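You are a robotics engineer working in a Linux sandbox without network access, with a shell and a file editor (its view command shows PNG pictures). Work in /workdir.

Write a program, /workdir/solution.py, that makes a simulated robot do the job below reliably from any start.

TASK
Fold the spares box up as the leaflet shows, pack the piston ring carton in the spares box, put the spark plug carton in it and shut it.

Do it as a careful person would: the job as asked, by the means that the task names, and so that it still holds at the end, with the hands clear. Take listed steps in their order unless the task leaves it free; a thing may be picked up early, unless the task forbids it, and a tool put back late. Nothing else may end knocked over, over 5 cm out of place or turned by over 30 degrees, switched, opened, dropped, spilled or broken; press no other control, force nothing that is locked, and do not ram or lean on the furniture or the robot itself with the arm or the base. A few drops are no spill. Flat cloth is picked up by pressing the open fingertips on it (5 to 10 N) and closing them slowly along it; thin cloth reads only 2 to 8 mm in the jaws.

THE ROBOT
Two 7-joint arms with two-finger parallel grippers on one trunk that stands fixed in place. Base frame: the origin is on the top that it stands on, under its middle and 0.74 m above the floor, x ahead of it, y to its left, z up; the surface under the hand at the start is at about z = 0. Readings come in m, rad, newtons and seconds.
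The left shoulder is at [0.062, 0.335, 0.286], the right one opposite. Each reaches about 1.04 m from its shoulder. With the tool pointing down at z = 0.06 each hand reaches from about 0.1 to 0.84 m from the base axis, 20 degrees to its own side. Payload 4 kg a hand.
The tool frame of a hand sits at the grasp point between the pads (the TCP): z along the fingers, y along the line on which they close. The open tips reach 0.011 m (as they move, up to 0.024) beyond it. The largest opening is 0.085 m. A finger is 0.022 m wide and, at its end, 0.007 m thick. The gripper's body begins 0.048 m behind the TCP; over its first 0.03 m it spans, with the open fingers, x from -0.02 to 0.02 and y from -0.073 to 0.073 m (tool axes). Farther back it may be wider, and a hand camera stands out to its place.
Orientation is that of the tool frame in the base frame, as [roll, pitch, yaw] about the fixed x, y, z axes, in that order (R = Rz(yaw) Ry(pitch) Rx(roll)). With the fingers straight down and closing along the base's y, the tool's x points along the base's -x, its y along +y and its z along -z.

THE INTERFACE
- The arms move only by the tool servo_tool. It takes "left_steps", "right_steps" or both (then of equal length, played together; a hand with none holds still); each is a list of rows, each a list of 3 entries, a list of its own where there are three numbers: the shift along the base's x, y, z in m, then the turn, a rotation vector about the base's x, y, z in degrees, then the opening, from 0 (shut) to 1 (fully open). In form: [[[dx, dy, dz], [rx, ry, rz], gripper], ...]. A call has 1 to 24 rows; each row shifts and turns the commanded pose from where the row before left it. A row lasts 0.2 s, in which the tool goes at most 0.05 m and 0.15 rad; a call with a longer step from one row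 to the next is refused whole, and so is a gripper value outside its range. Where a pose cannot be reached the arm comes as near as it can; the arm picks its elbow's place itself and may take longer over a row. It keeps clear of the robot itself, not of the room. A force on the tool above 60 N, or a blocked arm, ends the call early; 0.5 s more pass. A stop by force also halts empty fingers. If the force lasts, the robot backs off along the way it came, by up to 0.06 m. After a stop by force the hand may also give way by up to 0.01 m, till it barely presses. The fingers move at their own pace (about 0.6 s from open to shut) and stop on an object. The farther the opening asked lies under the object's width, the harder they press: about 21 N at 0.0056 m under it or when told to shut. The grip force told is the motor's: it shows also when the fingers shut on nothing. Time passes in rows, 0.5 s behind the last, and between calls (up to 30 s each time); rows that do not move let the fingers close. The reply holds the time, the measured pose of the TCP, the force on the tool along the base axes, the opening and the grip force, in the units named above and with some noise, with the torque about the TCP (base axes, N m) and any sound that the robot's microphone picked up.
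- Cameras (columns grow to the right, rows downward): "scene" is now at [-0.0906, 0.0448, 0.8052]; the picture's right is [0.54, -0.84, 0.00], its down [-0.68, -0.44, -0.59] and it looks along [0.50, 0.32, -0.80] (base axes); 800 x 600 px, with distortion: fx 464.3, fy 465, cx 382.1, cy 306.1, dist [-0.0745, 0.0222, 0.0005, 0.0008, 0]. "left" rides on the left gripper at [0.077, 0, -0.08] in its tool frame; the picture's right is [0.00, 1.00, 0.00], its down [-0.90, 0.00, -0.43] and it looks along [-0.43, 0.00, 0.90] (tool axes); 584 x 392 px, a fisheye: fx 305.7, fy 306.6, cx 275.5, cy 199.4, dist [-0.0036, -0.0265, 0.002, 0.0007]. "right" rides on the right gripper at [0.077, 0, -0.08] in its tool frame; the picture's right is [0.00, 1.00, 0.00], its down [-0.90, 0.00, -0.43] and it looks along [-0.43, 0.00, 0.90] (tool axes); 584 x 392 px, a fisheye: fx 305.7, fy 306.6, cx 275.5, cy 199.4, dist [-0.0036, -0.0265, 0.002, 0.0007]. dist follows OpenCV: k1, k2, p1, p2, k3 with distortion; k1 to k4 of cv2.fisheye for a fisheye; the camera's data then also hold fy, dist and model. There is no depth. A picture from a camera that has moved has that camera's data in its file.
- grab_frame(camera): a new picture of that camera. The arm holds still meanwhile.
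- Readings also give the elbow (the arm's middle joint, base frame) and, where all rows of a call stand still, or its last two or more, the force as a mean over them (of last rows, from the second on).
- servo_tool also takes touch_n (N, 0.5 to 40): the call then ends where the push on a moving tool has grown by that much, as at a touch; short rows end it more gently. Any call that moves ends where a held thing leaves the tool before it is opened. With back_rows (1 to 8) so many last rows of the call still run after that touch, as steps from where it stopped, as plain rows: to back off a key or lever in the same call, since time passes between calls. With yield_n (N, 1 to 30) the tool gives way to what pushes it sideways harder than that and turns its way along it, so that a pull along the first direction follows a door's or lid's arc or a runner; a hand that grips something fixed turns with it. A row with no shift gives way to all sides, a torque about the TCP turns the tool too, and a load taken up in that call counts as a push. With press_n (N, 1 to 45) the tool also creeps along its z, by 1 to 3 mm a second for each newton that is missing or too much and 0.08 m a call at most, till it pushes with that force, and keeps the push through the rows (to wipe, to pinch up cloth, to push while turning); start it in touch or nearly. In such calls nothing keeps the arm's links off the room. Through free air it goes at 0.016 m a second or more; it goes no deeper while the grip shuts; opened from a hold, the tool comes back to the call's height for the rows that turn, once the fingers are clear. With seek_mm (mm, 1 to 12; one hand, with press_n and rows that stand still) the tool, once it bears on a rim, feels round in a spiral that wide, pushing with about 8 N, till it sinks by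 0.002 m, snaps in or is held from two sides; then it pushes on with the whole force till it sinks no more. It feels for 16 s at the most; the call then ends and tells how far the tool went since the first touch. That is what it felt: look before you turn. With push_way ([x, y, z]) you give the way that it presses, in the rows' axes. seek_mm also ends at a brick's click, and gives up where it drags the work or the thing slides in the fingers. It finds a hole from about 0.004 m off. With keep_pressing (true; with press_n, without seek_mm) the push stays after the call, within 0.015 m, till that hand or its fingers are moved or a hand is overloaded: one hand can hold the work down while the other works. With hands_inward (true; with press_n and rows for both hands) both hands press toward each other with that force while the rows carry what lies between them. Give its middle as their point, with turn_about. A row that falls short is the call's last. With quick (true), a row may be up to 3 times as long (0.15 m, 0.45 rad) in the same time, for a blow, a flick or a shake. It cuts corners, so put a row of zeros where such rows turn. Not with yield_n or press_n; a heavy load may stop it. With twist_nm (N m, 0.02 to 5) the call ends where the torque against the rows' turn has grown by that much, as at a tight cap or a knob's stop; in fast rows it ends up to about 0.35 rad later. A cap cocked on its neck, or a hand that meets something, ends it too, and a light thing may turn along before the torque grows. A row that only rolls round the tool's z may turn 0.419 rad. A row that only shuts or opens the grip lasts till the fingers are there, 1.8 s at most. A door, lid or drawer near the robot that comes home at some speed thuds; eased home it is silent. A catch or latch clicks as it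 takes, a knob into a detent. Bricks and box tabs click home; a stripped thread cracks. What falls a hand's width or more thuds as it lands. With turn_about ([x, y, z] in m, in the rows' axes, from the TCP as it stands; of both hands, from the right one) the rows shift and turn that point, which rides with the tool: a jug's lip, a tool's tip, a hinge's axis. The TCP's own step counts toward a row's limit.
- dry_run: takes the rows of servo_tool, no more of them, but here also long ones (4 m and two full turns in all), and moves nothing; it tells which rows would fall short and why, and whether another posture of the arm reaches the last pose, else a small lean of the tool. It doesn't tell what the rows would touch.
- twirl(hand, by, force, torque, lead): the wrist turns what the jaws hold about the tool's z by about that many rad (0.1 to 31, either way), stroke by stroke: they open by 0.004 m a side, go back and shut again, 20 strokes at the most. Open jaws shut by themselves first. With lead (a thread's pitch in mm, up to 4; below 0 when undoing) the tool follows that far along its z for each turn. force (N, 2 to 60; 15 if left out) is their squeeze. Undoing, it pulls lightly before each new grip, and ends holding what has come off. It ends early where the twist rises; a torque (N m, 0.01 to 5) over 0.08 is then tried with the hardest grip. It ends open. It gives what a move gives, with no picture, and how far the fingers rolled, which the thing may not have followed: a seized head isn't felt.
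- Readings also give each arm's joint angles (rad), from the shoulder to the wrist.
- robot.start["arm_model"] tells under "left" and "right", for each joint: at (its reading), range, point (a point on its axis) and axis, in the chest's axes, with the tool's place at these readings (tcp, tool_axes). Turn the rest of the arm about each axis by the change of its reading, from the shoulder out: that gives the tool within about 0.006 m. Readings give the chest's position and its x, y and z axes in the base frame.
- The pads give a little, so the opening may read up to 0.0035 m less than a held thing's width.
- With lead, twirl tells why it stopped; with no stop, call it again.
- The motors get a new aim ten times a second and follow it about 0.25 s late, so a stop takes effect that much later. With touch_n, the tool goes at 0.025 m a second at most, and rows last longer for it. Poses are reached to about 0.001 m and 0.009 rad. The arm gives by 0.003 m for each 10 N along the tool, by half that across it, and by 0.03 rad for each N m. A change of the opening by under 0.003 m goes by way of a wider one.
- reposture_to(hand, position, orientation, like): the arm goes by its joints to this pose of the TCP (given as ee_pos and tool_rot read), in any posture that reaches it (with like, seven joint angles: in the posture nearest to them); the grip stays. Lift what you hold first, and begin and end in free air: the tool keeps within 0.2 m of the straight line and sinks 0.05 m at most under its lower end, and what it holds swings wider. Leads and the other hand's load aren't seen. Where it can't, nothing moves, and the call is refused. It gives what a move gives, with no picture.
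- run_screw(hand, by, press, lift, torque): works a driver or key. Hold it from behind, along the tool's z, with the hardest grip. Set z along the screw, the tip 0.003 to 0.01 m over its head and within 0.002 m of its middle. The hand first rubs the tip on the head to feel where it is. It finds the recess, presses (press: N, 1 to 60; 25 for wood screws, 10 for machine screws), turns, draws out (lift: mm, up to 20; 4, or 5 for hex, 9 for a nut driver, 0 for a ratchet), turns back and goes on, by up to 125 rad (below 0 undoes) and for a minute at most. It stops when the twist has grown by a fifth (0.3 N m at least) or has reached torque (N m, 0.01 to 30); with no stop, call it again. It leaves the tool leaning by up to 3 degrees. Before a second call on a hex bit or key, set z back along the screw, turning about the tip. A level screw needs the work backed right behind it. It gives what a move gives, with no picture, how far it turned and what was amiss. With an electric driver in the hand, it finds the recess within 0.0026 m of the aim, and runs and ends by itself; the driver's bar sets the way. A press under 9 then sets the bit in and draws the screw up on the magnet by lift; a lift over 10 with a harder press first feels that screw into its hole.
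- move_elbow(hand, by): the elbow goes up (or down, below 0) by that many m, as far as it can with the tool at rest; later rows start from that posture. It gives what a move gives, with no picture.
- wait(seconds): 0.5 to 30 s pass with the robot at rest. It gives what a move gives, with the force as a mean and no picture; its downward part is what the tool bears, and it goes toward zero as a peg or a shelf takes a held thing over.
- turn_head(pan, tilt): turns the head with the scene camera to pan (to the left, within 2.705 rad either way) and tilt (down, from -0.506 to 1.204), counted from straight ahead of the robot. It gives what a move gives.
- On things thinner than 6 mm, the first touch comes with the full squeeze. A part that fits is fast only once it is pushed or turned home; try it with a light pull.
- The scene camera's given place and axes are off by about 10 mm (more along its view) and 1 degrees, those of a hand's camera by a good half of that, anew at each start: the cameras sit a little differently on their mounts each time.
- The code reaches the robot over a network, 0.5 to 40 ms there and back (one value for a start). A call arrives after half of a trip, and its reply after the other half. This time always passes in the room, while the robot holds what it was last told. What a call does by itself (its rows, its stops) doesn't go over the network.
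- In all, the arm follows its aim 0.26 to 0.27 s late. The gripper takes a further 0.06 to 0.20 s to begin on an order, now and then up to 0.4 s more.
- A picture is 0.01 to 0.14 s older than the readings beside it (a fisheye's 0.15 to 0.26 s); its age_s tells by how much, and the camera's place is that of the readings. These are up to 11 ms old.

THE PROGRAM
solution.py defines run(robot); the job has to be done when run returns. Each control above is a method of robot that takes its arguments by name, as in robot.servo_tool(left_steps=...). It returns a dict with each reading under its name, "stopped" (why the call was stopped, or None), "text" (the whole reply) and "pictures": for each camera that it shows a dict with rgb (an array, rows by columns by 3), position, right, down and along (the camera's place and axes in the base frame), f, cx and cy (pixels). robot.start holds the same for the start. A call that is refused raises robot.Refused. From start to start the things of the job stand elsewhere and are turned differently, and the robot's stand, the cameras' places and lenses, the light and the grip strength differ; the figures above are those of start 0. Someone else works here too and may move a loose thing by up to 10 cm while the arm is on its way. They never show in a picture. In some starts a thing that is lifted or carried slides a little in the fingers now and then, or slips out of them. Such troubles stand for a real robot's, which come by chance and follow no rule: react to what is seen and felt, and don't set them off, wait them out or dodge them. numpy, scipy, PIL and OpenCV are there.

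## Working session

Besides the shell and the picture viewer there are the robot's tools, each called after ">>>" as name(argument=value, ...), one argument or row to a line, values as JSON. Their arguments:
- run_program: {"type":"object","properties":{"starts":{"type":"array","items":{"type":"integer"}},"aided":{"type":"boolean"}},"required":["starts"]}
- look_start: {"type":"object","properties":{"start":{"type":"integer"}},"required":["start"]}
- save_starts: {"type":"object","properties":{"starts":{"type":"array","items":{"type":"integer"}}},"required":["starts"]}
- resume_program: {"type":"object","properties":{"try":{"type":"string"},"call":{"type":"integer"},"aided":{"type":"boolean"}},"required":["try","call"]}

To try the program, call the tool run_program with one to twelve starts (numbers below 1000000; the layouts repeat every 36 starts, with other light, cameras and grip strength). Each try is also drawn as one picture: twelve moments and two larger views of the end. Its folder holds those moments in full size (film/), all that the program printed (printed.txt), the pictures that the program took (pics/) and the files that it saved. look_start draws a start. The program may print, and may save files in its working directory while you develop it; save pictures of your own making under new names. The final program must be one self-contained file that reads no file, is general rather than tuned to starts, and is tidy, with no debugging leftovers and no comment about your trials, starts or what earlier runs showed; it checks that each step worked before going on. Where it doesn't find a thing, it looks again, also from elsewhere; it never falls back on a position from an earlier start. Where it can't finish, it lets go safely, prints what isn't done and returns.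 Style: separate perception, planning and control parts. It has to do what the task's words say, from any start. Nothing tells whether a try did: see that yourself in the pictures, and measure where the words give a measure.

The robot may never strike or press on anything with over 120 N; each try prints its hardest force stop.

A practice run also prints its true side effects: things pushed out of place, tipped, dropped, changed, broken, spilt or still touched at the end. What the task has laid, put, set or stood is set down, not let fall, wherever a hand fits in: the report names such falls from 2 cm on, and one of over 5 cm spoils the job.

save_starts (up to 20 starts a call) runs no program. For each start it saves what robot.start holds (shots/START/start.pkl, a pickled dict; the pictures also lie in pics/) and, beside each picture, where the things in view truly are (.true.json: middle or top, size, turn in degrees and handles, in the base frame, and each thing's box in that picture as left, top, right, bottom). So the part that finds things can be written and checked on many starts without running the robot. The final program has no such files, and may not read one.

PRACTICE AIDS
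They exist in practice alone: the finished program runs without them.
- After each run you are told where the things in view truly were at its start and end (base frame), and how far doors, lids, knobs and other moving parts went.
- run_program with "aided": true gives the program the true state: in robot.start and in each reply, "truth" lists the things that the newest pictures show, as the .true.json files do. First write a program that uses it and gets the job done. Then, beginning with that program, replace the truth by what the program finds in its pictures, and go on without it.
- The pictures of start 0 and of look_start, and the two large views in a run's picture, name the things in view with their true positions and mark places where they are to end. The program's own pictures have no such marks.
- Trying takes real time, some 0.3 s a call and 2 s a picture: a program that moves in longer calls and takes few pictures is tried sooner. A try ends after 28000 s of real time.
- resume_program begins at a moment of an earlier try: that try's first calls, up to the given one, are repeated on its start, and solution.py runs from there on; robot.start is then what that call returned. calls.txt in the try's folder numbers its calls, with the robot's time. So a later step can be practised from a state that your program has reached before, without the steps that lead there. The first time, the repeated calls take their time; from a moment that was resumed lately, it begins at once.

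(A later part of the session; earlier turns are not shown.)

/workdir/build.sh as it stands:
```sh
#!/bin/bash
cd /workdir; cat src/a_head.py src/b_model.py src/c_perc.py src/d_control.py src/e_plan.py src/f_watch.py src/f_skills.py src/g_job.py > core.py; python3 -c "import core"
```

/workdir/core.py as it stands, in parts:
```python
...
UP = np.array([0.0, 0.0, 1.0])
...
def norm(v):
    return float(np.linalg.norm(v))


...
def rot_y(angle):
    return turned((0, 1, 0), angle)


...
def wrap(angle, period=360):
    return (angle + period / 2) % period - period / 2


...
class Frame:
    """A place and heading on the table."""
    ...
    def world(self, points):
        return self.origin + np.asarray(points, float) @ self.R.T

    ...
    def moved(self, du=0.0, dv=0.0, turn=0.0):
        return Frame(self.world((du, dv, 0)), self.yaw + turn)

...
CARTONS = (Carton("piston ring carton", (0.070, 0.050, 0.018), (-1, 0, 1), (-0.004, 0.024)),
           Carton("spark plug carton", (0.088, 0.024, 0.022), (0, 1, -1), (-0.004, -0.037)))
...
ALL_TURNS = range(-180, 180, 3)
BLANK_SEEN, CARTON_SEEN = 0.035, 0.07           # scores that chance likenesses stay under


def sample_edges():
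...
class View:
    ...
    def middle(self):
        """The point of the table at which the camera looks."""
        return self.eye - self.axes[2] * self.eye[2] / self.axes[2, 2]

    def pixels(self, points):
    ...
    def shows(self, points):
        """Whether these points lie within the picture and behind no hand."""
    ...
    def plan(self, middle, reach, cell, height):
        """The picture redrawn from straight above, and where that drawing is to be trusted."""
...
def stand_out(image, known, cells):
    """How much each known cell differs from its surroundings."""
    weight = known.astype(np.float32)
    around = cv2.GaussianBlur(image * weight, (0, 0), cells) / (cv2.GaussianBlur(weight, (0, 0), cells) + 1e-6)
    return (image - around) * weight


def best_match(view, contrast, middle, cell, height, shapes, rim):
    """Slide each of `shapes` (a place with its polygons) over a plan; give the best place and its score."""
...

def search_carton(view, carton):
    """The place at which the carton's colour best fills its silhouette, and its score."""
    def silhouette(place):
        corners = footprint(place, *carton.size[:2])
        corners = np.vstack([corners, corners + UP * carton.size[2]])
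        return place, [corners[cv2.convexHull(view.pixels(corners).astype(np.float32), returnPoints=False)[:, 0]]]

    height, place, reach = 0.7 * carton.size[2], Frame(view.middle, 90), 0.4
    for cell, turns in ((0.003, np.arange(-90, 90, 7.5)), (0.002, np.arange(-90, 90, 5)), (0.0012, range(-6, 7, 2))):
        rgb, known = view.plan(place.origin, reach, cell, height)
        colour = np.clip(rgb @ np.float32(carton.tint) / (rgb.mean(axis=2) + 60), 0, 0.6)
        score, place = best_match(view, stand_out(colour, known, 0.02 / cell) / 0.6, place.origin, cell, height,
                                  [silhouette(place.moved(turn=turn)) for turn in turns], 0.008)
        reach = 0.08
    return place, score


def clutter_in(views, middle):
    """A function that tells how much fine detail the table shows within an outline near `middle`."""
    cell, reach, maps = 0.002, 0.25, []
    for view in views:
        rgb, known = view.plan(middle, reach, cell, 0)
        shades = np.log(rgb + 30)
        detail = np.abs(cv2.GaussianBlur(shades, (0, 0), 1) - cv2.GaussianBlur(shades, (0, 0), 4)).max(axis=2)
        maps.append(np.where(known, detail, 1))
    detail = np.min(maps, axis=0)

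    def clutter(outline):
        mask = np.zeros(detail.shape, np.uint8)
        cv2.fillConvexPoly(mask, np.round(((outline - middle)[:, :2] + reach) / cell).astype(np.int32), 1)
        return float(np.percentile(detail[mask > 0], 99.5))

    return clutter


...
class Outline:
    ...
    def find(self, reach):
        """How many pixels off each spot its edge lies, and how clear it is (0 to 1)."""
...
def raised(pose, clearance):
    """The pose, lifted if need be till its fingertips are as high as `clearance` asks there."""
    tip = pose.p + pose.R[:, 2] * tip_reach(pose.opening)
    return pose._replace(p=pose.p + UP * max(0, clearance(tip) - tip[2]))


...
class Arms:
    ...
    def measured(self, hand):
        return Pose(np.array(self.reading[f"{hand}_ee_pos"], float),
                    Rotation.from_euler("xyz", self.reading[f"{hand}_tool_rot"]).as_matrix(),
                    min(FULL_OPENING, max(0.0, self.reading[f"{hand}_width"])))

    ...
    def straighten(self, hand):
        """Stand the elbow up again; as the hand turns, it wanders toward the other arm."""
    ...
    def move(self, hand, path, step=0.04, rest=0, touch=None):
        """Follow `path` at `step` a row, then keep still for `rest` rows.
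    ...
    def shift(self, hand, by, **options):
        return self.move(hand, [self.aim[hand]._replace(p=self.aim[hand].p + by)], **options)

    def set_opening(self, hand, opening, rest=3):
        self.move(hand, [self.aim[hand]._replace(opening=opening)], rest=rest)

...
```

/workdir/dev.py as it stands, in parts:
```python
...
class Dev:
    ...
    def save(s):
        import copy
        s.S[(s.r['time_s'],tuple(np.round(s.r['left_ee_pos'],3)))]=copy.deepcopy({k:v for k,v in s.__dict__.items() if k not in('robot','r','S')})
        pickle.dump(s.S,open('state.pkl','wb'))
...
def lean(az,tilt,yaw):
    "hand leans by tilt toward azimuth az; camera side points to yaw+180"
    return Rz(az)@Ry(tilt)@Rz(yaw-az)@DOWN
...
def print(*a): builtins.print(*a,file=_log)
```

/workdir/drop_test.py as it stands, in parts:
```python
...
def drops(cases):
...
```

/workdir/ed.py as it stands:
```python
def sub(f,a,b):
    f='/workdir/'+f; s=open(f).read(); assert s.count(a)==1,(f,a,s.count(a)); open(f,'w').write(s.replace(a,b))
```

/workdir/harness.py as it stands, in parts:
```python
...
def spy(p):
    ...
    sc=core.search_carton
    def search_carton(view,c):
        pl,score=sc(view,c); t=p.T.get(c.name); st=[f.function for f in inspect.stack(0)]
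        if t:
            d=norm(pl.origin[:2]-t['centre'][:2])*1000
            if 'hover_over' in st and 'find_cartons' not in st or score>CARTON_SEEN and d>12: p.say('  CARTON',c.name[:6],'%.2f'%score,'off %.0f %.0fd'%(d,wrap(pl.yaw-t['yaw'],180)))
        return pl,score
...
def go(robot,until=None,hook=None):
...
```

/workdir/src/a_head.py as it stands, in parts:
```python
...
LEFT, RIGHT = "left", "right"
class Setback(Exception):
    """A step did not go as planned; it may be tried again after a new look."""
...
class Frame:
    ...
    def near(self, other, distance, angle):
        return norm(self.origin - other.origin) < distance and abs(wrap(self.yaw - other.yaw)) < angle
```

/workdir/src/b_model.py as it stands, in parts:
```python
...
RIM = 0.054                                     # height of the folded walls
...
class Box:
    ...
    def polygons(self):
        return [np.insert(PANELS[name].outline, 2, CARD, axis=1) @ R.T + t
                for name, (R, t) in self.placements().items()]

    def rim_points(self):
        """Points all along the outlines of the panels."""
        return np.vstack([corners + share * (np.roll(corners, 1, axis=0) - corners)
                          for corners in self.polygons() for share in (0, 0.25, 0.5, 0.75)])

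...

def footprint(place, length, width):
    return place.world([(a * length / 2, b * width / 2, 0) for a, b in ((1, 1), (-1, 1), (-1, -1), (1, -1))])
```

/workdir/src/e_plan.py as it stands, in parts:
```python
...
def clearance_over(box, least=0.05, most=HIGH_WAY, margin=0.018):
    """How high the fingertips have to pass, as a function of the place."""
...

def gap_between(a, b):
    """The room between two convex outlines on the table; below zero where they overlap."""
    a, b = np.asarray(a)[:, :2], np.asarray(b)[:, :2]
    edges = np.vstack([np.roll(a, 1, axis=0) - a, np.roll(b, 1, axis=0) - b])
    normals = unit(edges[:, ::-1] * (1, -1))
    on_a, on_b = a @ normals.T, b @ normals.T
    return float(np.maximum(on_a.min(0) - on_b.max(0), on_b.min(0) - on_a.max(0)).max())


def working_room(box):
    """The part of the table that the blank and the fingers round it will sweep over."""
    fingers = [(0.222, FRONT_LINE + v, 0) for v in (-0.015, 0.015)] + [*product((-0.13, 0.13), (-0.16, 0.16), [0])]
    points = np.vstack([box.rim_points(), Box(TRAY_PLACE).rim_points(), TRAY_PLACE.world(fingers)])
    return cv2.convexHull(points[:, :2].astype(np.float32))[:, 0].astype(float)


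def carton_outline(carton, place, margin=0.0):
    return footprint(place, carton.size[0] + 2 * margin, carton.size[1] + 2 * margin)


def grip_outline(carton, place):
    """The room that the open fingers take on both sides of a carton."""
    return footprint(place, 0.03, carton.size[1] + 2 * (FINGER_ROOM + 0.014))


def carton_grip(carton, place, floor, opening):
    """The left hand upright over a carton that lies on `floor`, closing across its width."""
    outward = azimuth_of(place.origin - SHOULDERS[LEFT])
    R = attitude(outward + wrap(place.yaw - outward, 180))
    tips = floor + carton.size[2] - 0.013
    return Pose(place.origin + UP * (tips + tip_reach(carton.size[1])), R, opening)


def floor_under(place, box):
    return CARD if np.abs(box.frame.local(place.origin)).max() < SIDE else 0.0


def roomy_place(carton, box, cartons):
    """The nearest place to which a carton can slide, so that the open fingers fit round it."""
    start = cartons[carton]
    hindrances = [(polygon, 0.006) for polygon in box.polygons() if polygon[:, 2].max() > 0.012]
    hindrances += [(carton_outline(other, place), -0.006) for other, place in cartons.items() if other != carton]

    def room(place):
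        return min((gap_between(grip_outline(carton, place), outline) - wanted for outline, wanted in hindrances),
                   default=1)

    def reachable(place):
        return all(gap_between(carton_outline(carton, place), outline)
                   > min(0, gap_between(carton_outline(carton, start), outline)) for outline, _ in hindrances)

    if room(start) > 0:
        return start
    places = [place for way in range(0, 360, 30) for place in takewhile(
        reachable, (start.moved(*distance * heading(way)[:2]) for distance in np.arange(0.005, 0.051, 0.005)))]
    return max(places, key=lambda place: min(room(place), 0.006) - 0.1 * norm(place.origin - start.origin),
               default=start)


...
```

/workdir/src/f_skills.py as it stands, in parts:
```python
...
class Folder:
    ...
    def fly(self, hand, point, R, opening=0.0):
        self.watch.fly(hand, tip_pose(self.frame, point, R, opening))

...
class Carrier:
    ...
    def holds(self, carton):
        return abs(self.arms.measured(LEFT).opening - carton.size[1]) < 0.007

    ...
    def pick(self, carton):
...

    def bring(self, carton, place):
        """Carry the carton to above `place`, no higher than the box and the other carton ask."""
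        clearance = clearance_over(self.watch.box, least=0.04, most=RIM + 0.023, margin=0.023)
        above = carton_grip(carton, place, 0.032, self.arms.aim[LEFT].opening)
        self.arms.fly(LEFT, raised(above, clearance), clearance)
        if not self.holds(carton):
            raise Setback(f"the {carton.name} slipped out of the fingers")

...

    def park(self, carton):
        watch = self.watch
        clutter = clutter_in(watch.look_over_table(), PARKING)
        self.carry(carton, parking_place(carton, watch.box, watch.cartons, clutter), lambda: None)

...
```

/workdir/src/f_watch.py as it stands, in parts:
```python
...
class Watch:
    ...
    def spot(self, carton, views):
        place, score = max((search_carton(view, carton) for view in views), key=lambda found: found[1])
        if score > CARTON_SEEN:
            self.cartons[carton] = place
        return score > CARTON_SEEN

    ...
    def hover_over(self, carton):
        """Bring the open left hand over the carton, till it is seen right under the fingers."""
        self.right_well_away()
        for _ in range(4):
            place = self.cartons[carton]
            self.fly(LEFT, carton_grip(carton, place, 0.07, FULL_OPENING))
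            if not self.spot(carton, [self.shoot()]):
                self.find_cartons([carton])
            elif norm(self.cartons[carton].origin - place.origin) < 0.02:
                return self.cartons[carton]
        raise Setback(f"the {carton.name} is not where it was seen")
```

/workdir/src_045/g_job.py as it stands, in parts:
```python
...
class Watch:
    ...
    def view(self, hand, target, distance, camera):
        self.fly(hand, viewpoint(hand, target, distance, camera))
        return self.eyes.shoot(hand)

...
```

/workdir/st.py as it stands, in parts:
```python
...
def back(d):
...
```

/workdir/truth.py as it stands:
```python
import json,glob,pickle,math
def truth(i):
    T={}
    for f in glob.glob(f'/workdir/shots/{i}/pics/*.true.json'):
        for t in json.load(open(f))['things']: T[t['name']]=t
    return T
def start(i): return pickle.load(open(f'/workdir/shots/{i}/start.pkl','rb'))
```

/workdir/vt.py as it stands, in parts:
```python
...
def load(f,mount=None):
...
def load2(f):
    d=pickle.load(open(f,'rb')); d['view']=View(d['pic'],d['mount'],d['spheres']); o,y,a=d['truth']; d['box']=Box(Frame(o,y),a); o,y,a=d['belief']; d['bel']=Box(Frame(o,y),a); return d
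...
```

View /workdir/v/drop1.png

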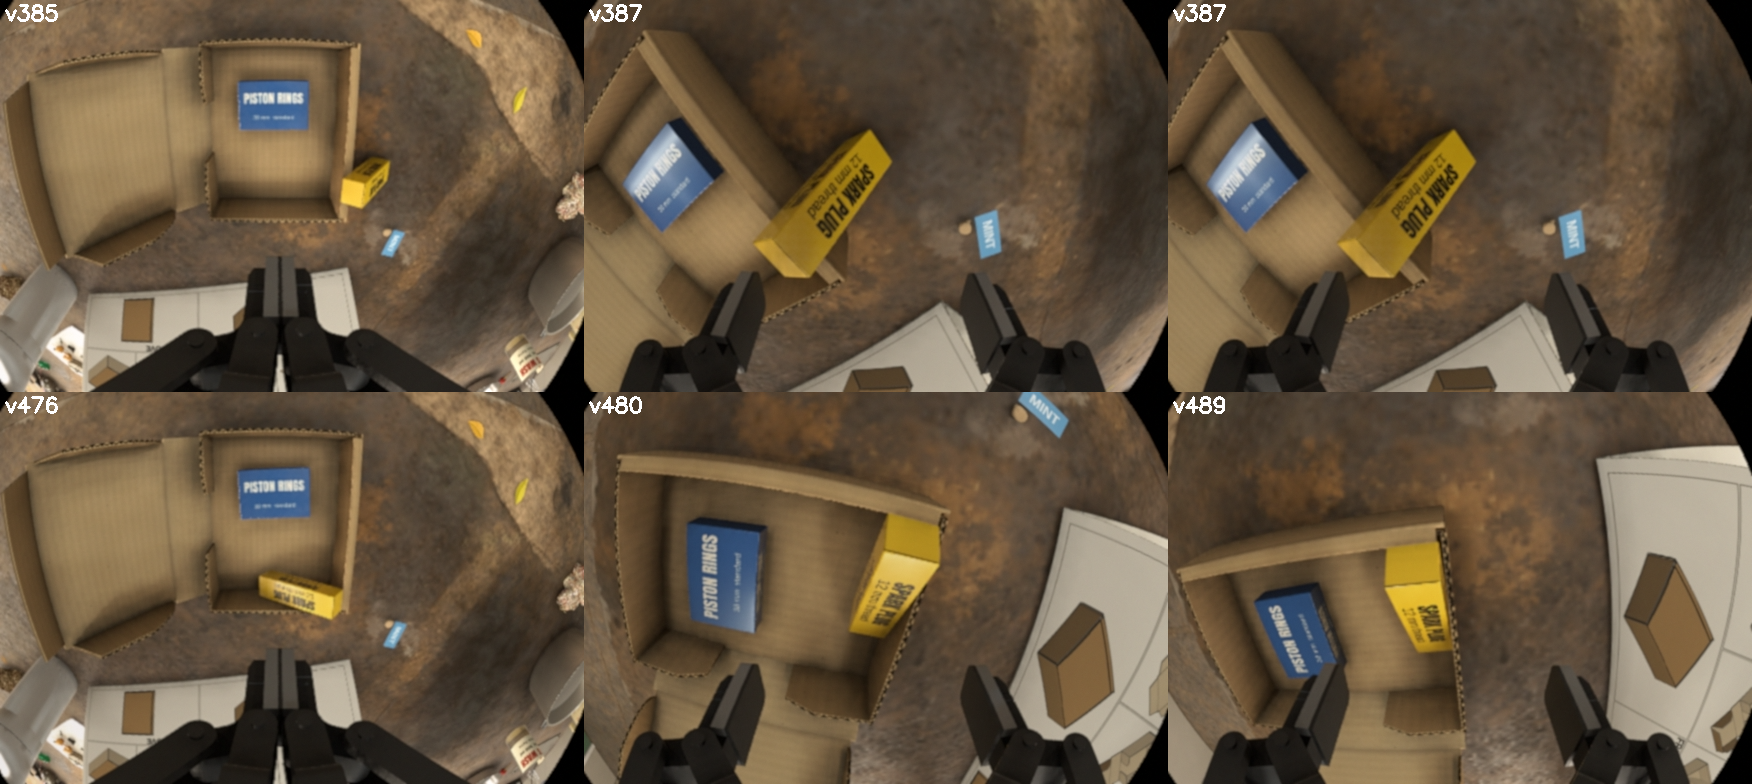

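```bash
cd /workdir; cat > /tmp/p5.py <<'E'
import sys; sys.path.insert(0,'/workdir')
from ed import sub
s=open('/workdir/src/c_perc.py').read()
a=s.index('def search_carton'); b=s.index('def clutter_in')
s=s[:a]+'''def carton_corners(carton, place, tilt):
    """The corners of a carton that rests on the table with one end raised by `tilt`."""
    corners = np.array([*product((-0.5, 0.5), repeat=3)]) * carton.size @ rot_y(tilt)
    return place.world(corners - UP * corners[:, 2].min())


def match_carton(view, carton, place, tilt, reach, cell, turns):
    """The place, within `reach` of `place`, at which the carton's colour best fills its silhouette."""
    def silhouette(place):
        corners = carton_corners(carton, place, tilt)
        return place, [corners[cv2.convexHull(view.pixels(corners).astype(np.float32), returnPoints=False)[:, 0]]]

    height = carton_corners(carton, place, tilt)[:, 2].mean() + 0.2 * carton.size[2]
    rgb, known = view.plan(place.origin, reach, cell, height)
    colour = np.clip(rgb @ np.float32(carton.tint) / (rgb.mean(axis=2) + 60), 0, 0.6)
    return best_match(view, stand_out(colour, known, 0.02 / cell) / 0.6, place.origin, cell, height,
                      [silhouette(place.moved(turn=turn)) for turn in turns], 0.008)


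def search_carton(view, carton):
    """Where the carton is, and a score.  If it leans on something, the place is raised with its middle."""
    _, rough = match_carton(view, carton, Frame(view.middle, 90), 0, 0.4, 0.003, np.arange(-90, 90, 7.5))
    finds = []
    for tilt in (0, 35, 55, 75):
        _, place = match_carton(view, carton, rough, tilt, 0.09, 0.002, range(0, 360 if tilt else 180, 6))
        score, place = match_carton(view, carton, place, tilt, 0.08, 0.0012, range(-6, 7, 2))
        place.origin[2] = carton_corners(carton, place, tilt)[:, 2].mean() - carton.size[2] / 2
        finds.append((place, score / (LEANING_DOUBT if tilt else 1)))
    return max(finds, key=lambda find: find[1])


'''+s[b:]
s=s.replace('''# scores that chance likenesses stay under
''','''# scores that chance likenesses stay under
LEANING_DOUBT = 1.1                             # how much better a leaning carton has to fit than a flat one
''')
open('/workdir/src/c_perc.py','w').write(s)
E
python3 /tmp/p5.py && ./build.sh; cat > t10.py <<'E'
from vt import *
import core
def test(pat,every=1,only=None):
    R=[]
    for f in sorted(glob.glob(f'runs/{pat}/v*_left.pkl'))[::every]:
        d=load2(f)
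        if 'confirm' in d['stack'] or 'measure_blank' in d['stack']: continue
        for c in CARTONS:
            t=d['T'].get(c.name)
            if not t or only and not only(t): continue
            p=np.array(t['centre']); 
            if not d['view'].shows(p[None])[0] or 'shutting' in d['stage'] and '049' in f: continue
            core.LEANING_DOUBT=1e9; t0=time.time(); p0,s0=search_carton(d['view'],c); dt=time.time()-t0
            core.LEANING_DOUBT=1e-3; p1,s1=search_carton(d['view'],c); s1*=1e-3
            e=lambda q:(norm((q.origin-p)[:2])*1000,wrap(q.yaw-t['yaw'],180))
            R.append((f[5:-9],d['stack'][2] if len(d['stack'])>2 else '',c.name[:5],t.get('tilt'),s0,s1/s0,*e(p0),*e(p1),p1.origin[2]*1000,dt))
    return R
if __name__=='__main__':
    for r in test('051_start0',2,lambda t:t.get('tilt',0)>5): print('%s %s %s tilt%s s%.2f ratio%.2f flat(%.0f,%.0f) lean(%.0f,%.0f) z%.0f %.1fs'%r)
    R=test('049_start[0-3]',2); R=[r for r in R if r[4]>0.07]; print(len(R))
    for r in sorted(R,key=lambda r:-r[5])[:12]: print('%s %s %s tilt%s s%.2f ratio%.2f flat(%.0f,%.0f) lean(%.0f,%.0f) z%.0f %.1fs'%r)
E
python3 t10.py
```

```text
051_start0/v387 carry spark tilt56 s0.17 ratio1.12 flat(18,23) lean(1,-1) z31 0.5s
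051_start0/v397 carry spark tilt38 s0.17 ratio1.42 flat(7,1) lean(2,1) z23 0.5s
051_start0/v406 carry spark tilt38 s0.18 ratio1.37 flat(9,3) lean(2,1) z23 0.5s
051_start0/v478 carry spark tilt35 s0.13 ratio1.62 flat(21,10) lean(3,-6) z23 0.4s
051_start0/v487 carry spark tilt35 s0.12 ratio1.64 flat(11,-6) lean(4,0) z23 0.5s
051_start0/v504 carry spark tilt35 s0.12 ratio1.55 flat(22,12) lean(4,-8) z23 0.4s
051_start0/v513 carry spark tilt35 s0.14 ratio1.53 flat(13,-10) lean(4,0) z23 0.5s
051_start0/v523  spark tilt35 s0.16 ratio1.21 flat(16,-18) lean(4,0) z23 0.4s
051_start0/v527 carry spark tilt35 s0.15 ratio1.62 flat(14,-6) lean(4,0) z23 0.4s
051_start0/v536 carry spark tilt35 s0.15 ratio1.62 flat(19,7) lean(3,-3) z23 0.4s
051_start0/v549  spark tilt35 s0.13 ratio1.26 flat(14,-14) lean(3,2) z23 0.4s
051_start0/v553 carry spark tilt35 s0.15 ratio1.53 flat(15,-6) lean(4,2) z23 0.4s
051_start0/v562 carry spark tilt35 s0.15 ratio1.57 flat(17,6) lean(2,-2) z23 0.4s
051_start0/v575  spark tilt35 s0.14 ratio1.24 flat(14,-18) lean(2,2) z23 0.4s
051_start0/v579 carry spark tilt35 s0.15 ratio1.42 flat(14,-9) lean(3,1) z23 0.4s
051_start0/v588 carry spark tilt35 s0.11 ratio1.70 flat(23,-16) lean(4,2) z23 0.4s
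051_start0/v592 carry spark tilt35 s0.15 ratio1.57 flat(9,-9) lean(4,1) z23 0.4s
051_start0/v598  spark tilt35 s0.14 ratio1.28 flat(15,-14) lean(2,0) z23 0.4s
051_start0/v602 carry spark tilt35 s0.16 ratio1.44 flat(13,-7) lean(4,1) z23 0.4s
051_start0/v611 carry spark tilt35 s0.16 ratio1.55 flat(17,4) lean(2,-2) z23 0.4s
051_start0/v623  spark tilt35 s0.13 ratio1.54 flat(23,6) lean(4,-6) z23 0.5s
051_start0/v627  spark tilt35 s0.15 ratio1.64 flat(21,10) lean(3,0) z23 0.5s
68
049_start3/v283 carry spark tilt0 s0.09 ratio1.93 flat(2,0) lean(28,-86) z31 0.5s
049_start1/v033 look_over_table pisto tilt0 s0.12 ratio1.68 flat(2,0) lean(14,-90) z27 0.5s
049_start3/v035 look_over_table pisto tilt0 s0.13 ratio1.24 flat(4,0) lean(13,-88) z27 0.5s
049_start0/v015  pisto tilt0 s0.26 ratio1.11 flat(2,-2) lean(12,86) z27 0.4s
049_start0/v019 look_over_table pisto tilt0 s0.26 ratio1.10 flat(1,-2) lean(13,86) z27 0.4s
049_start3/v014  pisto tilt0 s0.08 ratio1.04 flat(3,1) lean(32,1) z27 0.5s
049_start0/v053 look_over_table pisto tilt0 s0.29 ratio1.04 flat(1,0) lean(14,-88) z27 0.4s
049_start2/v012  pisto tilt0 s0.24 ratio1.04 flat(0,2) lean(10,-88) z27 0.4s
049_start3/v018 look_over_table pisto tilt0 s0.08 ratio1.03 flat(2,1) lean(32,1) z27 0.4s
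049_start0/v065  spark tilt0 s0.11 ratio1.03 flat(4,0) lean(72,-64) z23 0.5s
049_start0/v270  spark tilt0 s0.14 ratio1.02 flat(3,0) lean(56,-66) z23 0.5s
049_start0/v201  spark tilt0 s0.16 ratio1.01 flat(2,0) lean(33,52) z23 0.5s
```

```bash
cd /workdir; cat > t9.py <<'E'
import pickle,glob,sys,numpy as np,cv2
from PIL import Image
ims=[]
for f in sys.argv[1:]:
    d=pickle.load(open(f'runs/{f}_left.pkl','rb')); im=d['pic']['rgb'].copy(); cv2.putText(im,f,(5,20),0,0.6,(255,255,255),2); ims.append(im)
while len(ims)%3 and len(ims)>3: ims.append(ims[0]*0)
Image.fromarray(np.vstack([np.hstack(ims[i:i+3]) for i in range(0,len(ims),3)])).save('v/m.png')
E
python3 t9.py 049_start3/v283 049_start1/v033 049_start3/v014; grep -B3 -A3 v283 runs/049_start3/log.txt | cut -c1-120; grep -h CARTON runs/049_*/log.txt | awk '{print $2,$3}' | sort | tr '\n' ' '
```

```text
== the back wall 892s fw=90 wt=81 iw=98 bw=45 lid=9 fl=56 fs=90 ffe=90 fbe=90 fwi=90 ns=89 nfe=90 nbe=89 nwi=92
281 610s right_well_away/fly r(415,-418,320) 
282 613s fly/fly l(203,-106,85) w86 
283 0s pick/hover_over v283_left.pkl
  CARTON piston 0.19 off 3 1d
284 615s fly/fly l(203,-107,69) w66 
285 618s pick/lower l(203,-107,8.6) w66 
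piston 0.07 piston 0.15 piston 0.16 piston 0.16 piston 0.19 piston 0.19 piston 0.20 piston 0.21 piston 0.23 piston 0.24 piston 0.25 piston 0.25 piston 0.25 piston 0.26 piston 0.26 piston 0.28 piston 0.29 spark 0.15 spark 0.17 spark 0.19 spark 0.20 spark 0.20 spark 0.23 spark 0.23 spark 0.24 spark 0.25 spark 0.27 spark 0.27 spark 0.28 spark 0.28 spark 0.29 spark 0.30 
```

View /workdir/v/m.png

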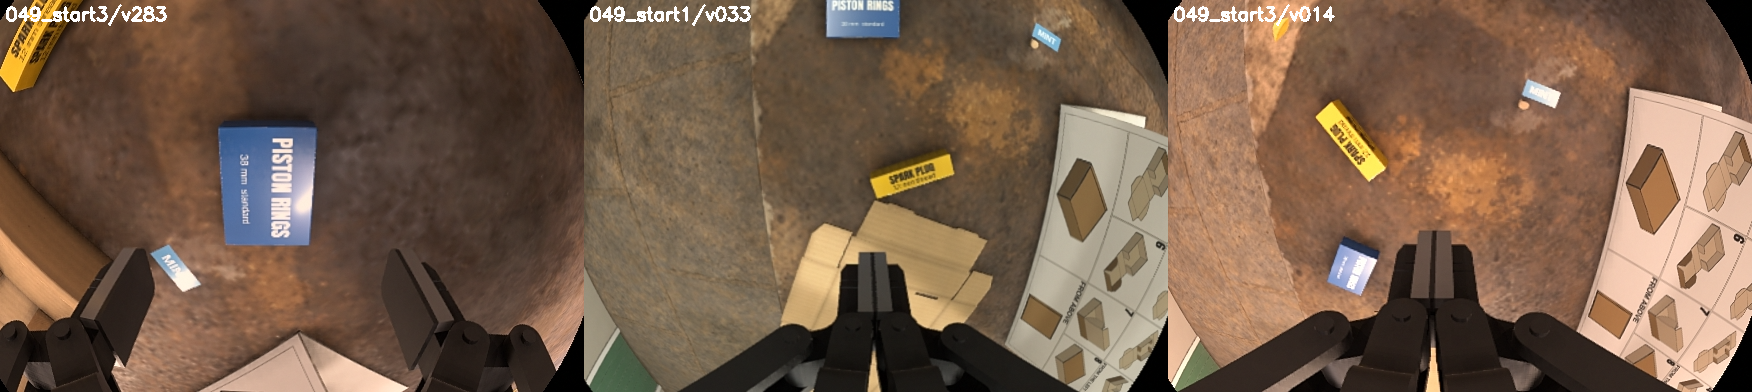

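```bash
cd /workdir; cat > /tmp/p6.py <<'E'
import sys; sys.path.insert(0,'/workdir')
from ed import sub
s=open('/workdir/src/c_perc.py').read()
a=s.index('def search_carton'); b=s.index('def clutter_in')
s=s[:a]+'''def search_carton(view, carton, walls):
    """Where the carton is, and a score.  If it leans on one of `walls`, the place is raised with its middle."""
    def refine(tilt):
        _, place = match_carton(view, carton, rough, tilt, 0.09, 0.002, range(0, 360 if tilt else 180, 6))
        score, place = match_carton(view, carton, place, tilt, 0.08, 0.0012, range(-6, 7, 2))
        place.origin[2] = carton_corners(carton, place, tilt)[:, 2].mean() - carton.size[2] / 2
        return place, score / (LEANING_DOUBT if tilt else 1)

    _, rough = match_carton(view, carton, Frame(view.middle, 90), 0, 0.4, 0.003, np.arange(-90, 90, 7.5))
    by_a_wall = any(gap_between(carton_outline(carton, rough), wall) < 0.012 for wall in walls)
    return max(map(refine, (0, 35, 55, 75) if by_a_wall else (0,)), key=lambda found: found[1])


'''+s[b:]
open('/workdir/src/c_perc.py','w').write(s)
# move outline helpers to the model section
s=open('/workdir/src/e_plan.py').read()
a=s.index('def gap_between'); b=s.index('def working_room'); gap=s[a:b]; s=s[:a]+s[b:]
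a=s.index('def carton_outline'); b=s.index('def grip_outline'); co=s[a:b]; s=s[:a]+s[b:]
s=s.replace("for polygon in box.polygons() if polygon[:, 2].max() > 0.012]","for polygon in box.walls()]")
open('/workdir/src/e_plan.py','w').write(s)
open('/workdir/src/a_head.py','a').write('''def footprint(place, length, width):
    return place.world([(a * length / 2, b * width / 2, 0) for a, b in ((1, 1), (-1, 1), (-1, -1), (1, -1))])


'''+gap)
s=open('/workdir/src/b_model.py').read()
a=s.index('def footprint'); s=s[:a]+co
s=s.replace('''    def rim_points(self):''','''    def walls(self):
        """The panels that stand up from the table."""
        return [polygon for polygon in self.polygons() if polygon[:, 2].max() > 0.012]

    def rim_points(self):''')
open('/workdir/src/b_model.py','w').write(s)
sub('src/f_watch.py','''        place, score = max((search_carton(view, carton) for view in views), key=lambda found: found[1])''','''        place, score = max((search_carton(view, carton, self.box.walls()) for view in views),
                           key=lambda found: found[1])''')
sub('src/f_watch.py','''            elif norm(self.cartons[carton].origin - place.origin) < 0.02:''','''            if self.cartons[carton].near(place, 0.02, 180):''')
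sub('harness.py','''def search_carton(view,c):
        pl,score=sc(view,c)''','''def search_carton(view,c,w):
        pl,score=sc(view,c,w)''')
sub('harness.py',"""'off %.0f %.0fd'%(d,wrap(pl.yaw-t['yaw'],180)))""","""'off %.0f %.0fd'%(d,wrap(pl.yaw-t['yaw'],180)),'z%.0f tilt%s'%(pl.origin[2]*1000,t.get('tilt')) if pl.origin[2]>1e-4 or t.get('tilt',0)>3 else '')""")
s=open('/workdir/src/f_skills.py').read()
a=s.index('    def bring(self'); b=s.index('    def park(self')
s=s[:a]+'''    def bring(self, carton, place, hang):
        """Carry the carton to above `place`, no higher than the box and the other carton ask."""
        margin = 0.023 + hang
        clearance = clearance_over(self.watch.box, least=0.017 + margin, most=RIM + margin, margin=margin)
        above = carton_grip(carton, place, 0.032, self.arms.aim[LEFT].opening)
        self.arms.fly(LEFT, raised(above, clearance), clearance)
        if not self.holds(carton):
            raise Setback(f"the {carton.name} slipped out of the fingers")

    def set_down(self, carton, place, hang):
        arms = self.arms
        resting = carton_grip(carton, place, floor_under(place, self.watch.box), arms.aim[LEFT].opening)
        arms.move(LEFT, [resting._replace(p=resting.p - UP * 0.006)], step=0.005, touch=4)
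        if not self.holds(carton) or arms.measured(LEFT).p[2] > resting.p[2] + 0.014 + hang:
            raise Setback(f"the {carton.name} did not come to rest as it should")
        arms.set_opening(LEFT, carton.size[1] + 0.008)
        arms.shift(LEFT, UP * 0.065, step=0.02)
        self.watch.cartons[carton] = place

    def carry(self, carton, place, check):
        """Move the carton to `place`; if that goes wrong while it is held, put it back."""
        source = self.pick(carton)
        hang = source.origin[2]                 # one that was leaning hangs lower in the fingers
        try:
            self.bring(carton, place, hang)
            check()
            self.set_down(carton, place, hang)
        except Setback:
            if self.holds(carton):
                self.bring(carton, source, hang)
                self.set_down(carton, source, hang)
            raise
        if hang > 0.01:
            raise Setback(f"the {carton.name} was stood on its edge and has yet to be laid flat")

'''+s[b:]
open('/workdir/src/f_skills.py','w').write(s)
sub('src/e_plan.py','''def carton_grip(carton, place, floor, opening):''','''def carton_grip(carton, place, floor, opening):''')
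E
python3 /tmp/p6.py && ./build.sh; grep -n "def near" -A2 src/a_head.py; cat > solution.py <<'E'
import sys; sys.path.insert(0,'/workdir')
import harness, drop_test
def run(robot): harness.go(robot,hook=drop_test.drops([(1,0.055,-0.04,0),(1,0.035,-0.04,0),(1,0.02,-0.04,0),(1,0.0,-0.01,0),(1,0.07,-0.04,60),(0,0.045,0.024,0),(0,0.03,0.024,0),(0,0.015,0.03,20)]))
E
```

```text
96:    def near(self, other, distance, angle):
97-        return norm(self.origin - other.origin) < distance and abs(wrap(self.yaw - other.yaw)) < angle
98-
```

>>> resume_program(
  try="049_start0",
  call=305,
  aided=true,
)

```text
start 0: the program ran to its end; ended at 1164 s after 253 calls; force stops 0; side effects: none; picture: runs/052_start0/film.png
truly, at the start (base frame, m): spares box middle [0.318, 0.411, 0.002], turned 68.0 degrees; piston ring carton middle [0.61, 0.103, 0.009], turned -83.0 degrees; spares box inside top [0.317, 0.412, 0.003], turned 68.0 degrees; spark plug carton middle [0.525, 0.25, 0.011], turned 131.0 degrees; bottle cap middle [0.587, -0.544, 0.194], turned 135.0 degrees; solvent bottle middle [0.587, -0.544, 0.099], turned 135.0 degrees; spares box right front ear middle [0.451, 0.479, 0.002], turned to -0.0 degrees (shut 90.0, open 0.0); spares box right side middle [0.361, 0.515, 0.002], turned to -0.0 degrees (shut 90.0, open 0.0); spares box front wall middle [0.409, 0.375, 0.002], turned to -0.0 degrees (shut 90.0, open 0.0); spares box wall top middle [0.435, 0.364, 0.002], turned to -0.0 degrees (shut 90.0, open 0.0); spares box inner wall middle [0.462, 0.353, 0.002], turned to -0.0 degrees (shut 90.0, open 0.0); spares box right back ear middle [0.271, 0.552, 0.002], turned to 0.0 degrees (shut 90.0, open 0.0); spares box back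 wall middle [0.228, 0.448, 0.002], turned to -0.0 degrees (shut 90.0, open 0.0); wash pan middle [0.75, -0.382, 0.051], turned 135.0 degrees; spares box left front ear middle [0.367, 0.271, 0.002], turned to -0.0 degrees (shut 90.0, open 0.0); spares box left side middle [0.276, 0.307, 0.002], turned to -0.0 degrees (shut 90.0, open 0.0)
truly, at the end (base frame, m): spares box middle [0.513, 0.226, 0.002], turned 43.0 degrees; piston ring carton middle [0.533, 0.237, 0.012], turned -47.0 degrees; spares box inside top [0.512, 0.227, 0.003], turned 43.0 degrees; spark plug carton middle [0.485, 0.198, 0.015], turned -46.0 degrees; spares box wall top middle [0.56, 0.176, 0.053], turned to 81.7 degrees (shut 90.0, open 0.0); spares box left lid wing middle [0.357, 0.272, 0.101], turned to 92.5 degrees (shut 90.0, open 0.0); spares box lid flap middle [0.382, 0.365, 0.157], turned to 55.7 degrees (shut 90.0, open 0.0); spares box lid middle [0.408, 0.337, 0.086], turned to 7.5 degrees (shut 90.0, open 0.0); spares box right lid wing middle [0.476, 0.384, 0.101], turned to 89.5 degrees (shut 90.0, open 0.0); spares box left side middle [0.449, 0.166, 0.027], turned to 88.9 degrees (shut 90.0, open 0.0); spares box inner wall middle [0.557, 0.179, 0.028], turned to 97.4 degrees (shut 90.0, open 0.0); spares box left back ear middle [0.422, 0.237, 0.028], turned to 85.5 degrees (shut 90.0, open 0.0); spares box front wall middle [0.562, 0.173, 0.027], turned to 89.5 degrees (shut 90.0, open 0.0); spares box right back ear middle [0.509, 0.315, 0.027], turned to 91.0 degrees (shut 90.0, open 0.0); spares box right side middle [0.576, 0.285, 0.027], turned to 89.0 degrees (shut 90.0, open 0.0); spares box back wall middle [0.451, 0.292, 0.019], turned to 41.8 degrees (shut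 90.0, open 0.0)
truly, parts that move: spares box right front ear turns from 90 (shut) to 0 (open) degrees: -0 at the start, -0 to -0 on the way, -0 at the end; spares box right side turns from 90 (shut) to 0 (open) degrees: -0 at the start, -0 to 89.1 on the way, 89 at the end; spares box front wall turns from 90 (shut) to 0 (open) degrees: -0 at the start, -0 to 89.5 on the way, 89.5 at the end; spares box wall top turns from 90 (shut) to 0 (open) degrees: -0 at the start, -0 to 81.7 on the way, 81.7 at the end; spares box inner wall turns from 90 (shut) to 0 (open) degrees: -0 at the start, -0 to 98.3 on the way, 97.4 at the end; spares box right back ear turns from 90 (shut) to 0 (open) degrees: 0 at the start, 0 to 91.1 on the way, 91 at the end; spares box back wall turns from 90 (shut) to 0 (open) degrees: -0 at the start, -0 to 44.1 on the way, 41.8 at the end; spares box left front ear turns from 90 (shut) to 0 (open) degrees: -0 at the start, -0 to 89.6 on the way, 89.6 at the end
```

```bash
cd /workdir; cat > dr.sh <<'E'
grep -E "^##|SETBACK|CARTON.*tilt|pick/slide|pick/set_op|pick/shift|set_down l|FAILED|Error" runs/$(ls runs | tail -1)/log.txt | grep -v hover_over | sed 's/stopped in row \([0-9]*\).*/STOP\1/; s/^[0-9]* [0-9]*s //' | cut -c1-130
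E
bash dr.sh
```

```text
pick/set_opening l(252,-54,10) w24 
carry/set_down l(-3.7,-37,14) w24 STOP15
pick/set_opening l(-7.2,-40,13) w24 
## DROPPED (1, 0.055, -0.04, 0) | pisto [-2, 25, 12] yaw0 tilt0 | spark [93, -41, 43] yaw0 tilt57
  CARTON spark  0.22 off 2 0d z31 tilt57
pick/set_opening l(95,-44,39) w24 
carry/set_down l(-3.2,-38,42) w24 STOP15
  SETBACK the spark plug carton was stood on its edge and has yet to be laid flat
pick/set_opening l(-27,-40,12) w24 box(2,1,-0d) 
carry/set_down l(-4.4,-38,15) w24 box(2,1,-0d) STOP15
## REPACKED | pisto [-2, 25, 12] yaw1 tilt0 | spark [-2, -38, 14] yaw-0 tilt0
pick/set_opening l(-4.4,-38,11) w24 
## DROPPED (1, 0.035, -0.04, 0) | pisto [-2, 25, 12] yaw1 tilt0 | spark [-24, -42, 14] yaw1 tilt180
  CARTON spark  0.23 off 5 0d z0 tilt180
pick/set_opening l(-27,-43,13) w24 
carry/set_down l(-4.4,-38,13) w24 STOP15
## REPACKED | pisto [-2, 25, 12] yaw0 tilt0 | spark [0, -37, 14] yaw1 tilt180
  CARTON spark  0.23 off 3 0d z0 tilt180
pick/set_opening l(-1.8,-37,10) w24 
## DROPPED (1, 0.02, -0.04, 0) | pisto [-2, 25, 12] yaw0 tilt0 | spark [43, -41, 44] yaw0 tilt130
  CARTON spark  0.22 off 1 2d z31 tilt130
pick/slide l(51,-45,76) STOP5
  CARTON spark  0.21 off 4 0d z0 tilt180
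  CARTON spark  0.23 off 3 0d z0 tilt180
pick/set_opening l(5.7,-36,14) w24 
carry/set_down l(-3.1,-36,14) w24 STOP15
## REPACKED | pisto [-3, 25, 12] yaw-0 tilt0 | spark [0, -36, 14] yaw-0 tilt180
  CARTON spark  0.23 off 4 -1d z0 tilt180
pick/set_opening l(-3.9,-37,12) w24 
## DROPPED (1, 0.0, -0.01, 0) | pisto [-2, 25, 12] yaw-0 tilt0 | spark [15, -59, 14] yaw-15 tilt0
pick/slide l(15,-64,27) F(-1,0,2) STOP15
pick/set_opening l(-9.8,-37,12) w24 
carry/set_down l(-3.6,-37,12) w24 STOP15
## REPACKED | pisto [-3, 25, 12] yaw0 tilt0 | spark [-1, -37, 14] yaw0 tilt0
pick/set_opening l(-3.3,-37,12) w24 
## DROPPED (1, 0.07, -0.04, 60) | pisto [-3, 25, 12] yaw0 tilt0 | spark [105, -57, 12] yaw75 tilt90
  CARTON spark  0.25 off 3 1d z0 tilt90
pick/slide l(102,-59,25) STOP15
  CARTON spark  0.26 off 3 0d z0 tilt90
pick/set_opening l(107,-61,10) F(-0,1,3) w22 
carry/set_down l(-4.1,-38,13) w22 STOP15
## REPACKED | pisto [-3, 25, 12] yaw1 tilt0 | spark [2, -38, 15] yaw1 tilt90
pick/set_opening l(-4.9,24,7.2) w50 
## DROPPED (0, 0.045, 0.024, 0) | pisto [88, 24, 35] yaw-0 tilt90 | spark [2, -38, 15] yaw1 tilt90
  CARTON piston 0.19 off 23 2d z25 tilt90
  CARTON piston 0.20 off 8 2d z27 tilt90
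pick/slide l(73,23,72) STOP6
  CARTON piston 0.25 off 2 -2d z0 tilt180
  CARTON piston 0.23 off 2 0d z0 tilt180
pick/set_opening l(132,25,5.1) w49 
carry/set_down l(-3.0,23,8.1) w49 STOP16
## REPACKED | pisto [-3, 23, 12] yaw-0 tilt180 | spark [2, -38, 15] yaw1 tilt90
  CARTON piston 0.22 off 2 0d z0 tilt180
pick/set_opening l(-5.9,22,7.5) w49 
## DROPPED (0, 0.03, 0.024, 0) | pisto [0, 26, 12] yaw-0 tilt0 | spark [2, -38, 15] yaw1 tilt90
pick/set_opening l(-3.8,25,8.5) w49 
carry/set_down l(-2.8,24,8.3) w49 STOP16
## REPACKED | pisto [0, 24, 12] yaw-0 tilt0 | spark [2, -38, 15] yaw1 tilt90
pick/set_opening l(-3.5,24,8.0) w49 
## DROPPED (0, 0.015, 0.03, 20) | pisto [38, 26, 38] yaw19 tilt60 | spark [2, -38, 15] yaw1 tilt90
  CARTON piston 0.23 off 6 2d z27 tilt60
pick/slide l(53,30,73) box(1,2,-0d) STOP6
pick/set_opening l(18,24,9.2) w49 box(1,2,-0d) 
carry/set_down l(-2.2,24,9.3) w49 box(1,2,-0d) STOP16
## REPACKED | pisto [7, 24, 12] yaw-0 tilt0 | spark [2, -38, 15] yaw1 tilt90
FAILED shutting the lid Traceback (most recent call last):
```

>>> look_start(
  start=4,
)

```text
time_s: 0.0
left_ee_pos: [0.5407, -0.0536, 0.3081]
left_tool_rot: [3.141, 0.0, -3.142]
left_force: [-0.9, 0.5, -0.3]
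left_torque: [0.0, -0.04, -0.02]
left_width: 0.0853
left_grip_force: 0.1
left_joint angles: [0.592, 0.82, -0.269, 0.632, 0.197, 1.705, 2.391]
left_elbow: [0.317, 0.1651, 0.5731]
right_ee_pos: [0.4147, -0.6277, 0.268]
right_tool_rot: [-3.141, 0.0, -3.142]
right_force: [0.3, -0.4, -0.5]
right_torque: [0.01, -0.03, 0.03]
right_width: 0.0853
right_grip_force: 0.0
right_joint angles: [-0.56, 0.4, 0.209, 1.487, -0.086, 1.264, -2.363]
right_elbow: [0.1961, -0.4233, 0.6716]
chest position: [-0.0001, -0.0, 0.2858]
chest axes: [[1.0, -0.0002, 0.0], [0.0002, 1.0, 0.0], [0.0, 0.0, 1.0]]
head pan, tilt: [0.005, 1.094]
pictures: runs/053_start4/pics/000_scene.png, runs/053_start4/pics/000_right.png, runs/053_start4/pics/000_left.png
```

```bash
cd /workdir; cat lay.py | head -30
```

```text
from truth import *
import numpy as np
c=np.sqrt(.5)
def UV(p): return np.array([c*(p[0]-p[1]),c*(p[0]+p[1])])
for i in range(36):
    T=truth(i); b=T['spares box']; y=(b['yaw']-90+45+90)%180-90
    o=f"{i:2d} box {UV(b['centre'])[0]:6.3f} {UV(b['centre'])[1]:.3f} {y:4.0f}"
    for n in('piston ring carton','spark plug carton'):
        if n in T: t=T[n]; o+=f" | {UV(t['centre'])[0]:.2f} {UV(t['centre'])[1]:.2f} {(t['yaw']+45+90)%180-90:4.0f}"
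    print(o)
```

View /workdir/runs/053_start4/pics/000_scene.png

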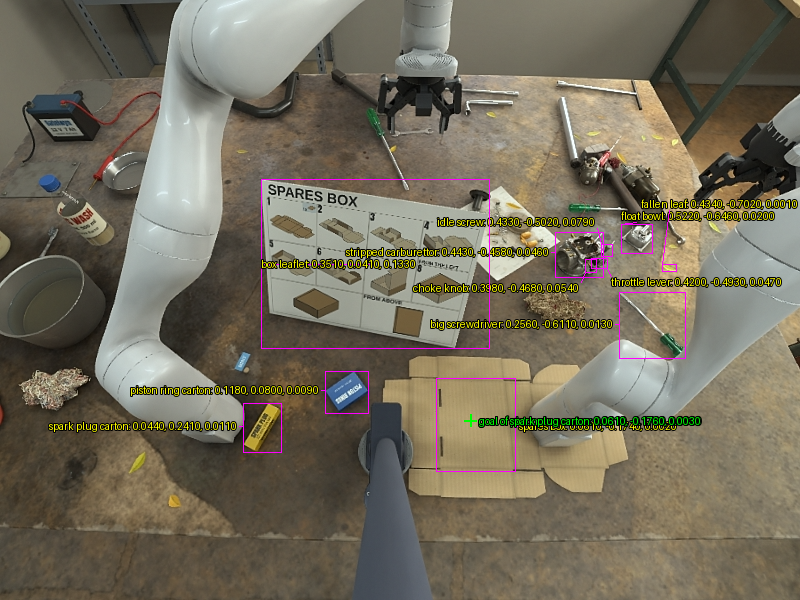

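```bash
cd /workdir; python3 lay.py; python3 - <<'E'
import sys; sys.path.insert(0,'/workdir')
from truth import *
for n,t in truth(4).items():
    if not n.startswith('spares box ') or 'lid' in n or 'front wall' in n: print(n,t['centre'],t.get('yaw'),t.get('size'))
E
python3 - <<'E'
from PIL import Image
import numpy as np
a=[np.array(Image.open(f'/workdir/runs/053_start4/pics/000_{n}.png').convert('RGB')) for n in('left','right')]
Image.fromarray(np.hstack(a)).save('/workdir/v/m.png')
E
```

```text
 0 box -0.066 0.515   23 | 0.36 0.50  -38 | 0.19 0.55   -4
 1 box  0.006 0.499  -20 | 0.33 0.59  -80 | 0.24 0.47  -70
 2 box  0.021 0.496    1 | 0.38 0.43  -22 | 0.31 0.59  -61
 3 box -0.175 0.544   -1 | 0.09 0.64  -27 | 0.26 0.61   36
 4 box  0.166 -0.080  -46 | 0.03 0.14   -9 | -0.14 0.20   20
 5 box  0.028 0.475   -6 | 0.44 0.44   73 | 0.30 0.58  -73
 6 box  0.028 0.501  -13 | 0.28 0.58  -59 | 0.35 0.46   89
 7 box -0.064 0.517  -26 | 0.19 0.64   84 | 0.23 0.53  -60
 8 box -0.026 0.497    8 | 0.39 0.46   28 | 0.21 0.65   46
 9 box  0.023 0.497   24 | 0.41 0.47   68 | 0.27 0.45   -3
10 box  0.028 0.510  -12 | 0.22 0.60   57 | 0.32 0.41   20
11 box  0.023 0.459    0 | 0.26 0.51   12 | 0.36 0.52   68
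12 box -0.035 0.524  -21 | 0.32 0.62  -23 | 0.32 0.45   28
13 box  0.051 0.438    4 | 0.37 0.49  -46 | 0.39 0.59   17
14 box  0.098 0.497    3 | 0.40 0.42  -75 | 0.43 0.52  -85
15 box -0.049 0.501   -3 | 0.31 0.61   58 | 0.36 0.52   11
16 box  0.021 0.474  -25 | 0.29 0.43  -29 | 0.41 0.49   -2
17 box  0.014 0.440  -14 | 0.31 0.47   44 | 0.47 0.48  -71
18 box -0.023 0.515   -9 | 0.32 0.50  -21 | 0.28 0.60    3
19 box  0.001 0.507  -14 | 0.27 0.54   53 | 0.36 0.57   61
20 box -0.018 0.459   -2 | 0.39 0.41   46 | 0.40 0.57    5
21 box  0.004 0.457  -24 | 0.32 0.43   18 | 0.24 0.53   69
22 box -0.026 0.489  -14 | 0.25 0.39  -66 | 0.35 0.42   54
23 box -0.078 0.532    6 | 0.35 0.59   16 | 0.31 0.51   20
24 box  0.008 0.508  -20 | 0.32 0.47  -67 | 0.32 0.64  -67
25 box -0.064 0.528  -29 | 0.38 0.55  -66 | 0.18 0.55   81
26 box -0.023 0.523  -15 | 0.24 0.63   83 | 0.29 0.54   -7
27 box  0.031 0.451   17 | 0.40 0.49   13 | 0.29 0.48   85
28 box  0.043 0.499  -12 | 0.33 0.39   64 | 0.38 0.51   54
29 box  0.021 0.501  -23 | 0.39 0.46  -75 | 0.29 0.51  -37
30 box  0.009 0.535  -35 | 0.31 0.56   73 | 0.24 0.66   27
31 box -0.011 0.443    4 | 0.23 0.40   13 | 0.48 0.47  -60
32 box -0.075 0.506  -21 | 0.21 0.42   21 | 0.31 0.42   80
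33 box -0.054 0.492    8 | 0.38 0.52   29 | 0.26 0.55   40
34 box -0.057 0.467   17 | 0.20 0.49   19 | 0.38 0.49   27
35 box  0.004 0.526   10 | 0.27 0.44   -9 | 0.27 0.56  -89
spares box [0.061, -0.174, 0.002] 179.0 [0.173, 0.143, 0.003]
piston ring carton [0.118, 0.08, 0.009] 126.0 [0.07, 0.05, 0.018]
spark plug carton [0.044, 0.241, 0.011] -25.0 [0.088, 0.024, 0.022]
idle screw [0.433, -0.502, 0.079] None None
pilot jet [0.445, -0.465, 0.083] -70.0 [0.006, 0.007, 0.02]
throttle lever [0.42, -0.493, 0.047] None None
choke knob [0.398, -0.468, 0.054] None None
float bowl [0.522, -0.646, 0.02] -48.0 [0.061, 0.059, 0.04]
fallen leaf [0.502, -0.739, 0.001] -95.0 [0.026, 0.009, 0.002]
stripped carburettor [0.443, -0.458, 0.046] -70.0 [0.102, 0.088, 0.091]
float pin [0.503, -0.574, 0.001] -37.0 [0.03, 0.003, 0.003]
jet needle [0.52, -0.539, 0.001] -44.0 [0.056, 0.003, 0.003]
box leaflet [0.351, 0.041, 0.133] -101.0 [0.42, 0.193, 0.265]
big screwdriver [0.256, -0.611, 0.013] 33.0 [0.236, 0.03, 0.026]
```

View /workdir/v/m.png

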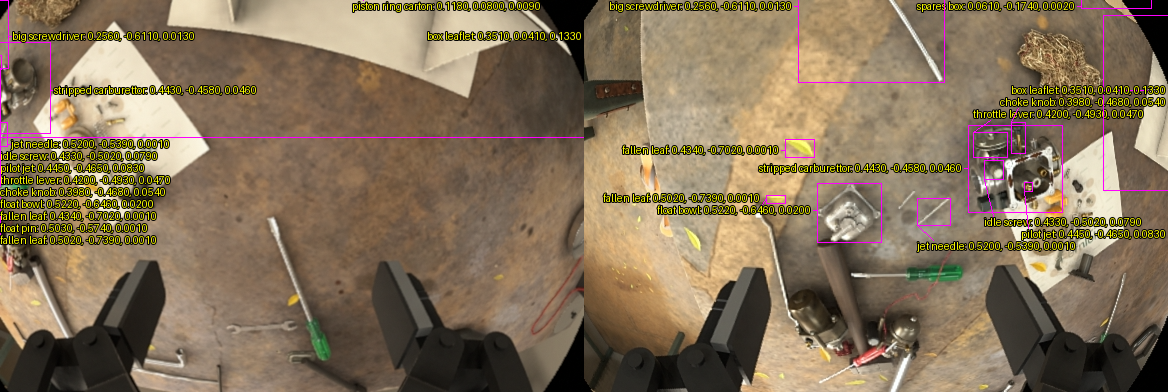

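```bash
cd /workdir; cat > solution.py <<'E'
import sys; sys.path.insert(0,'/workdir')
import harness
def run(robot): harness.go(robot)
E
```

```text
(no output)
```

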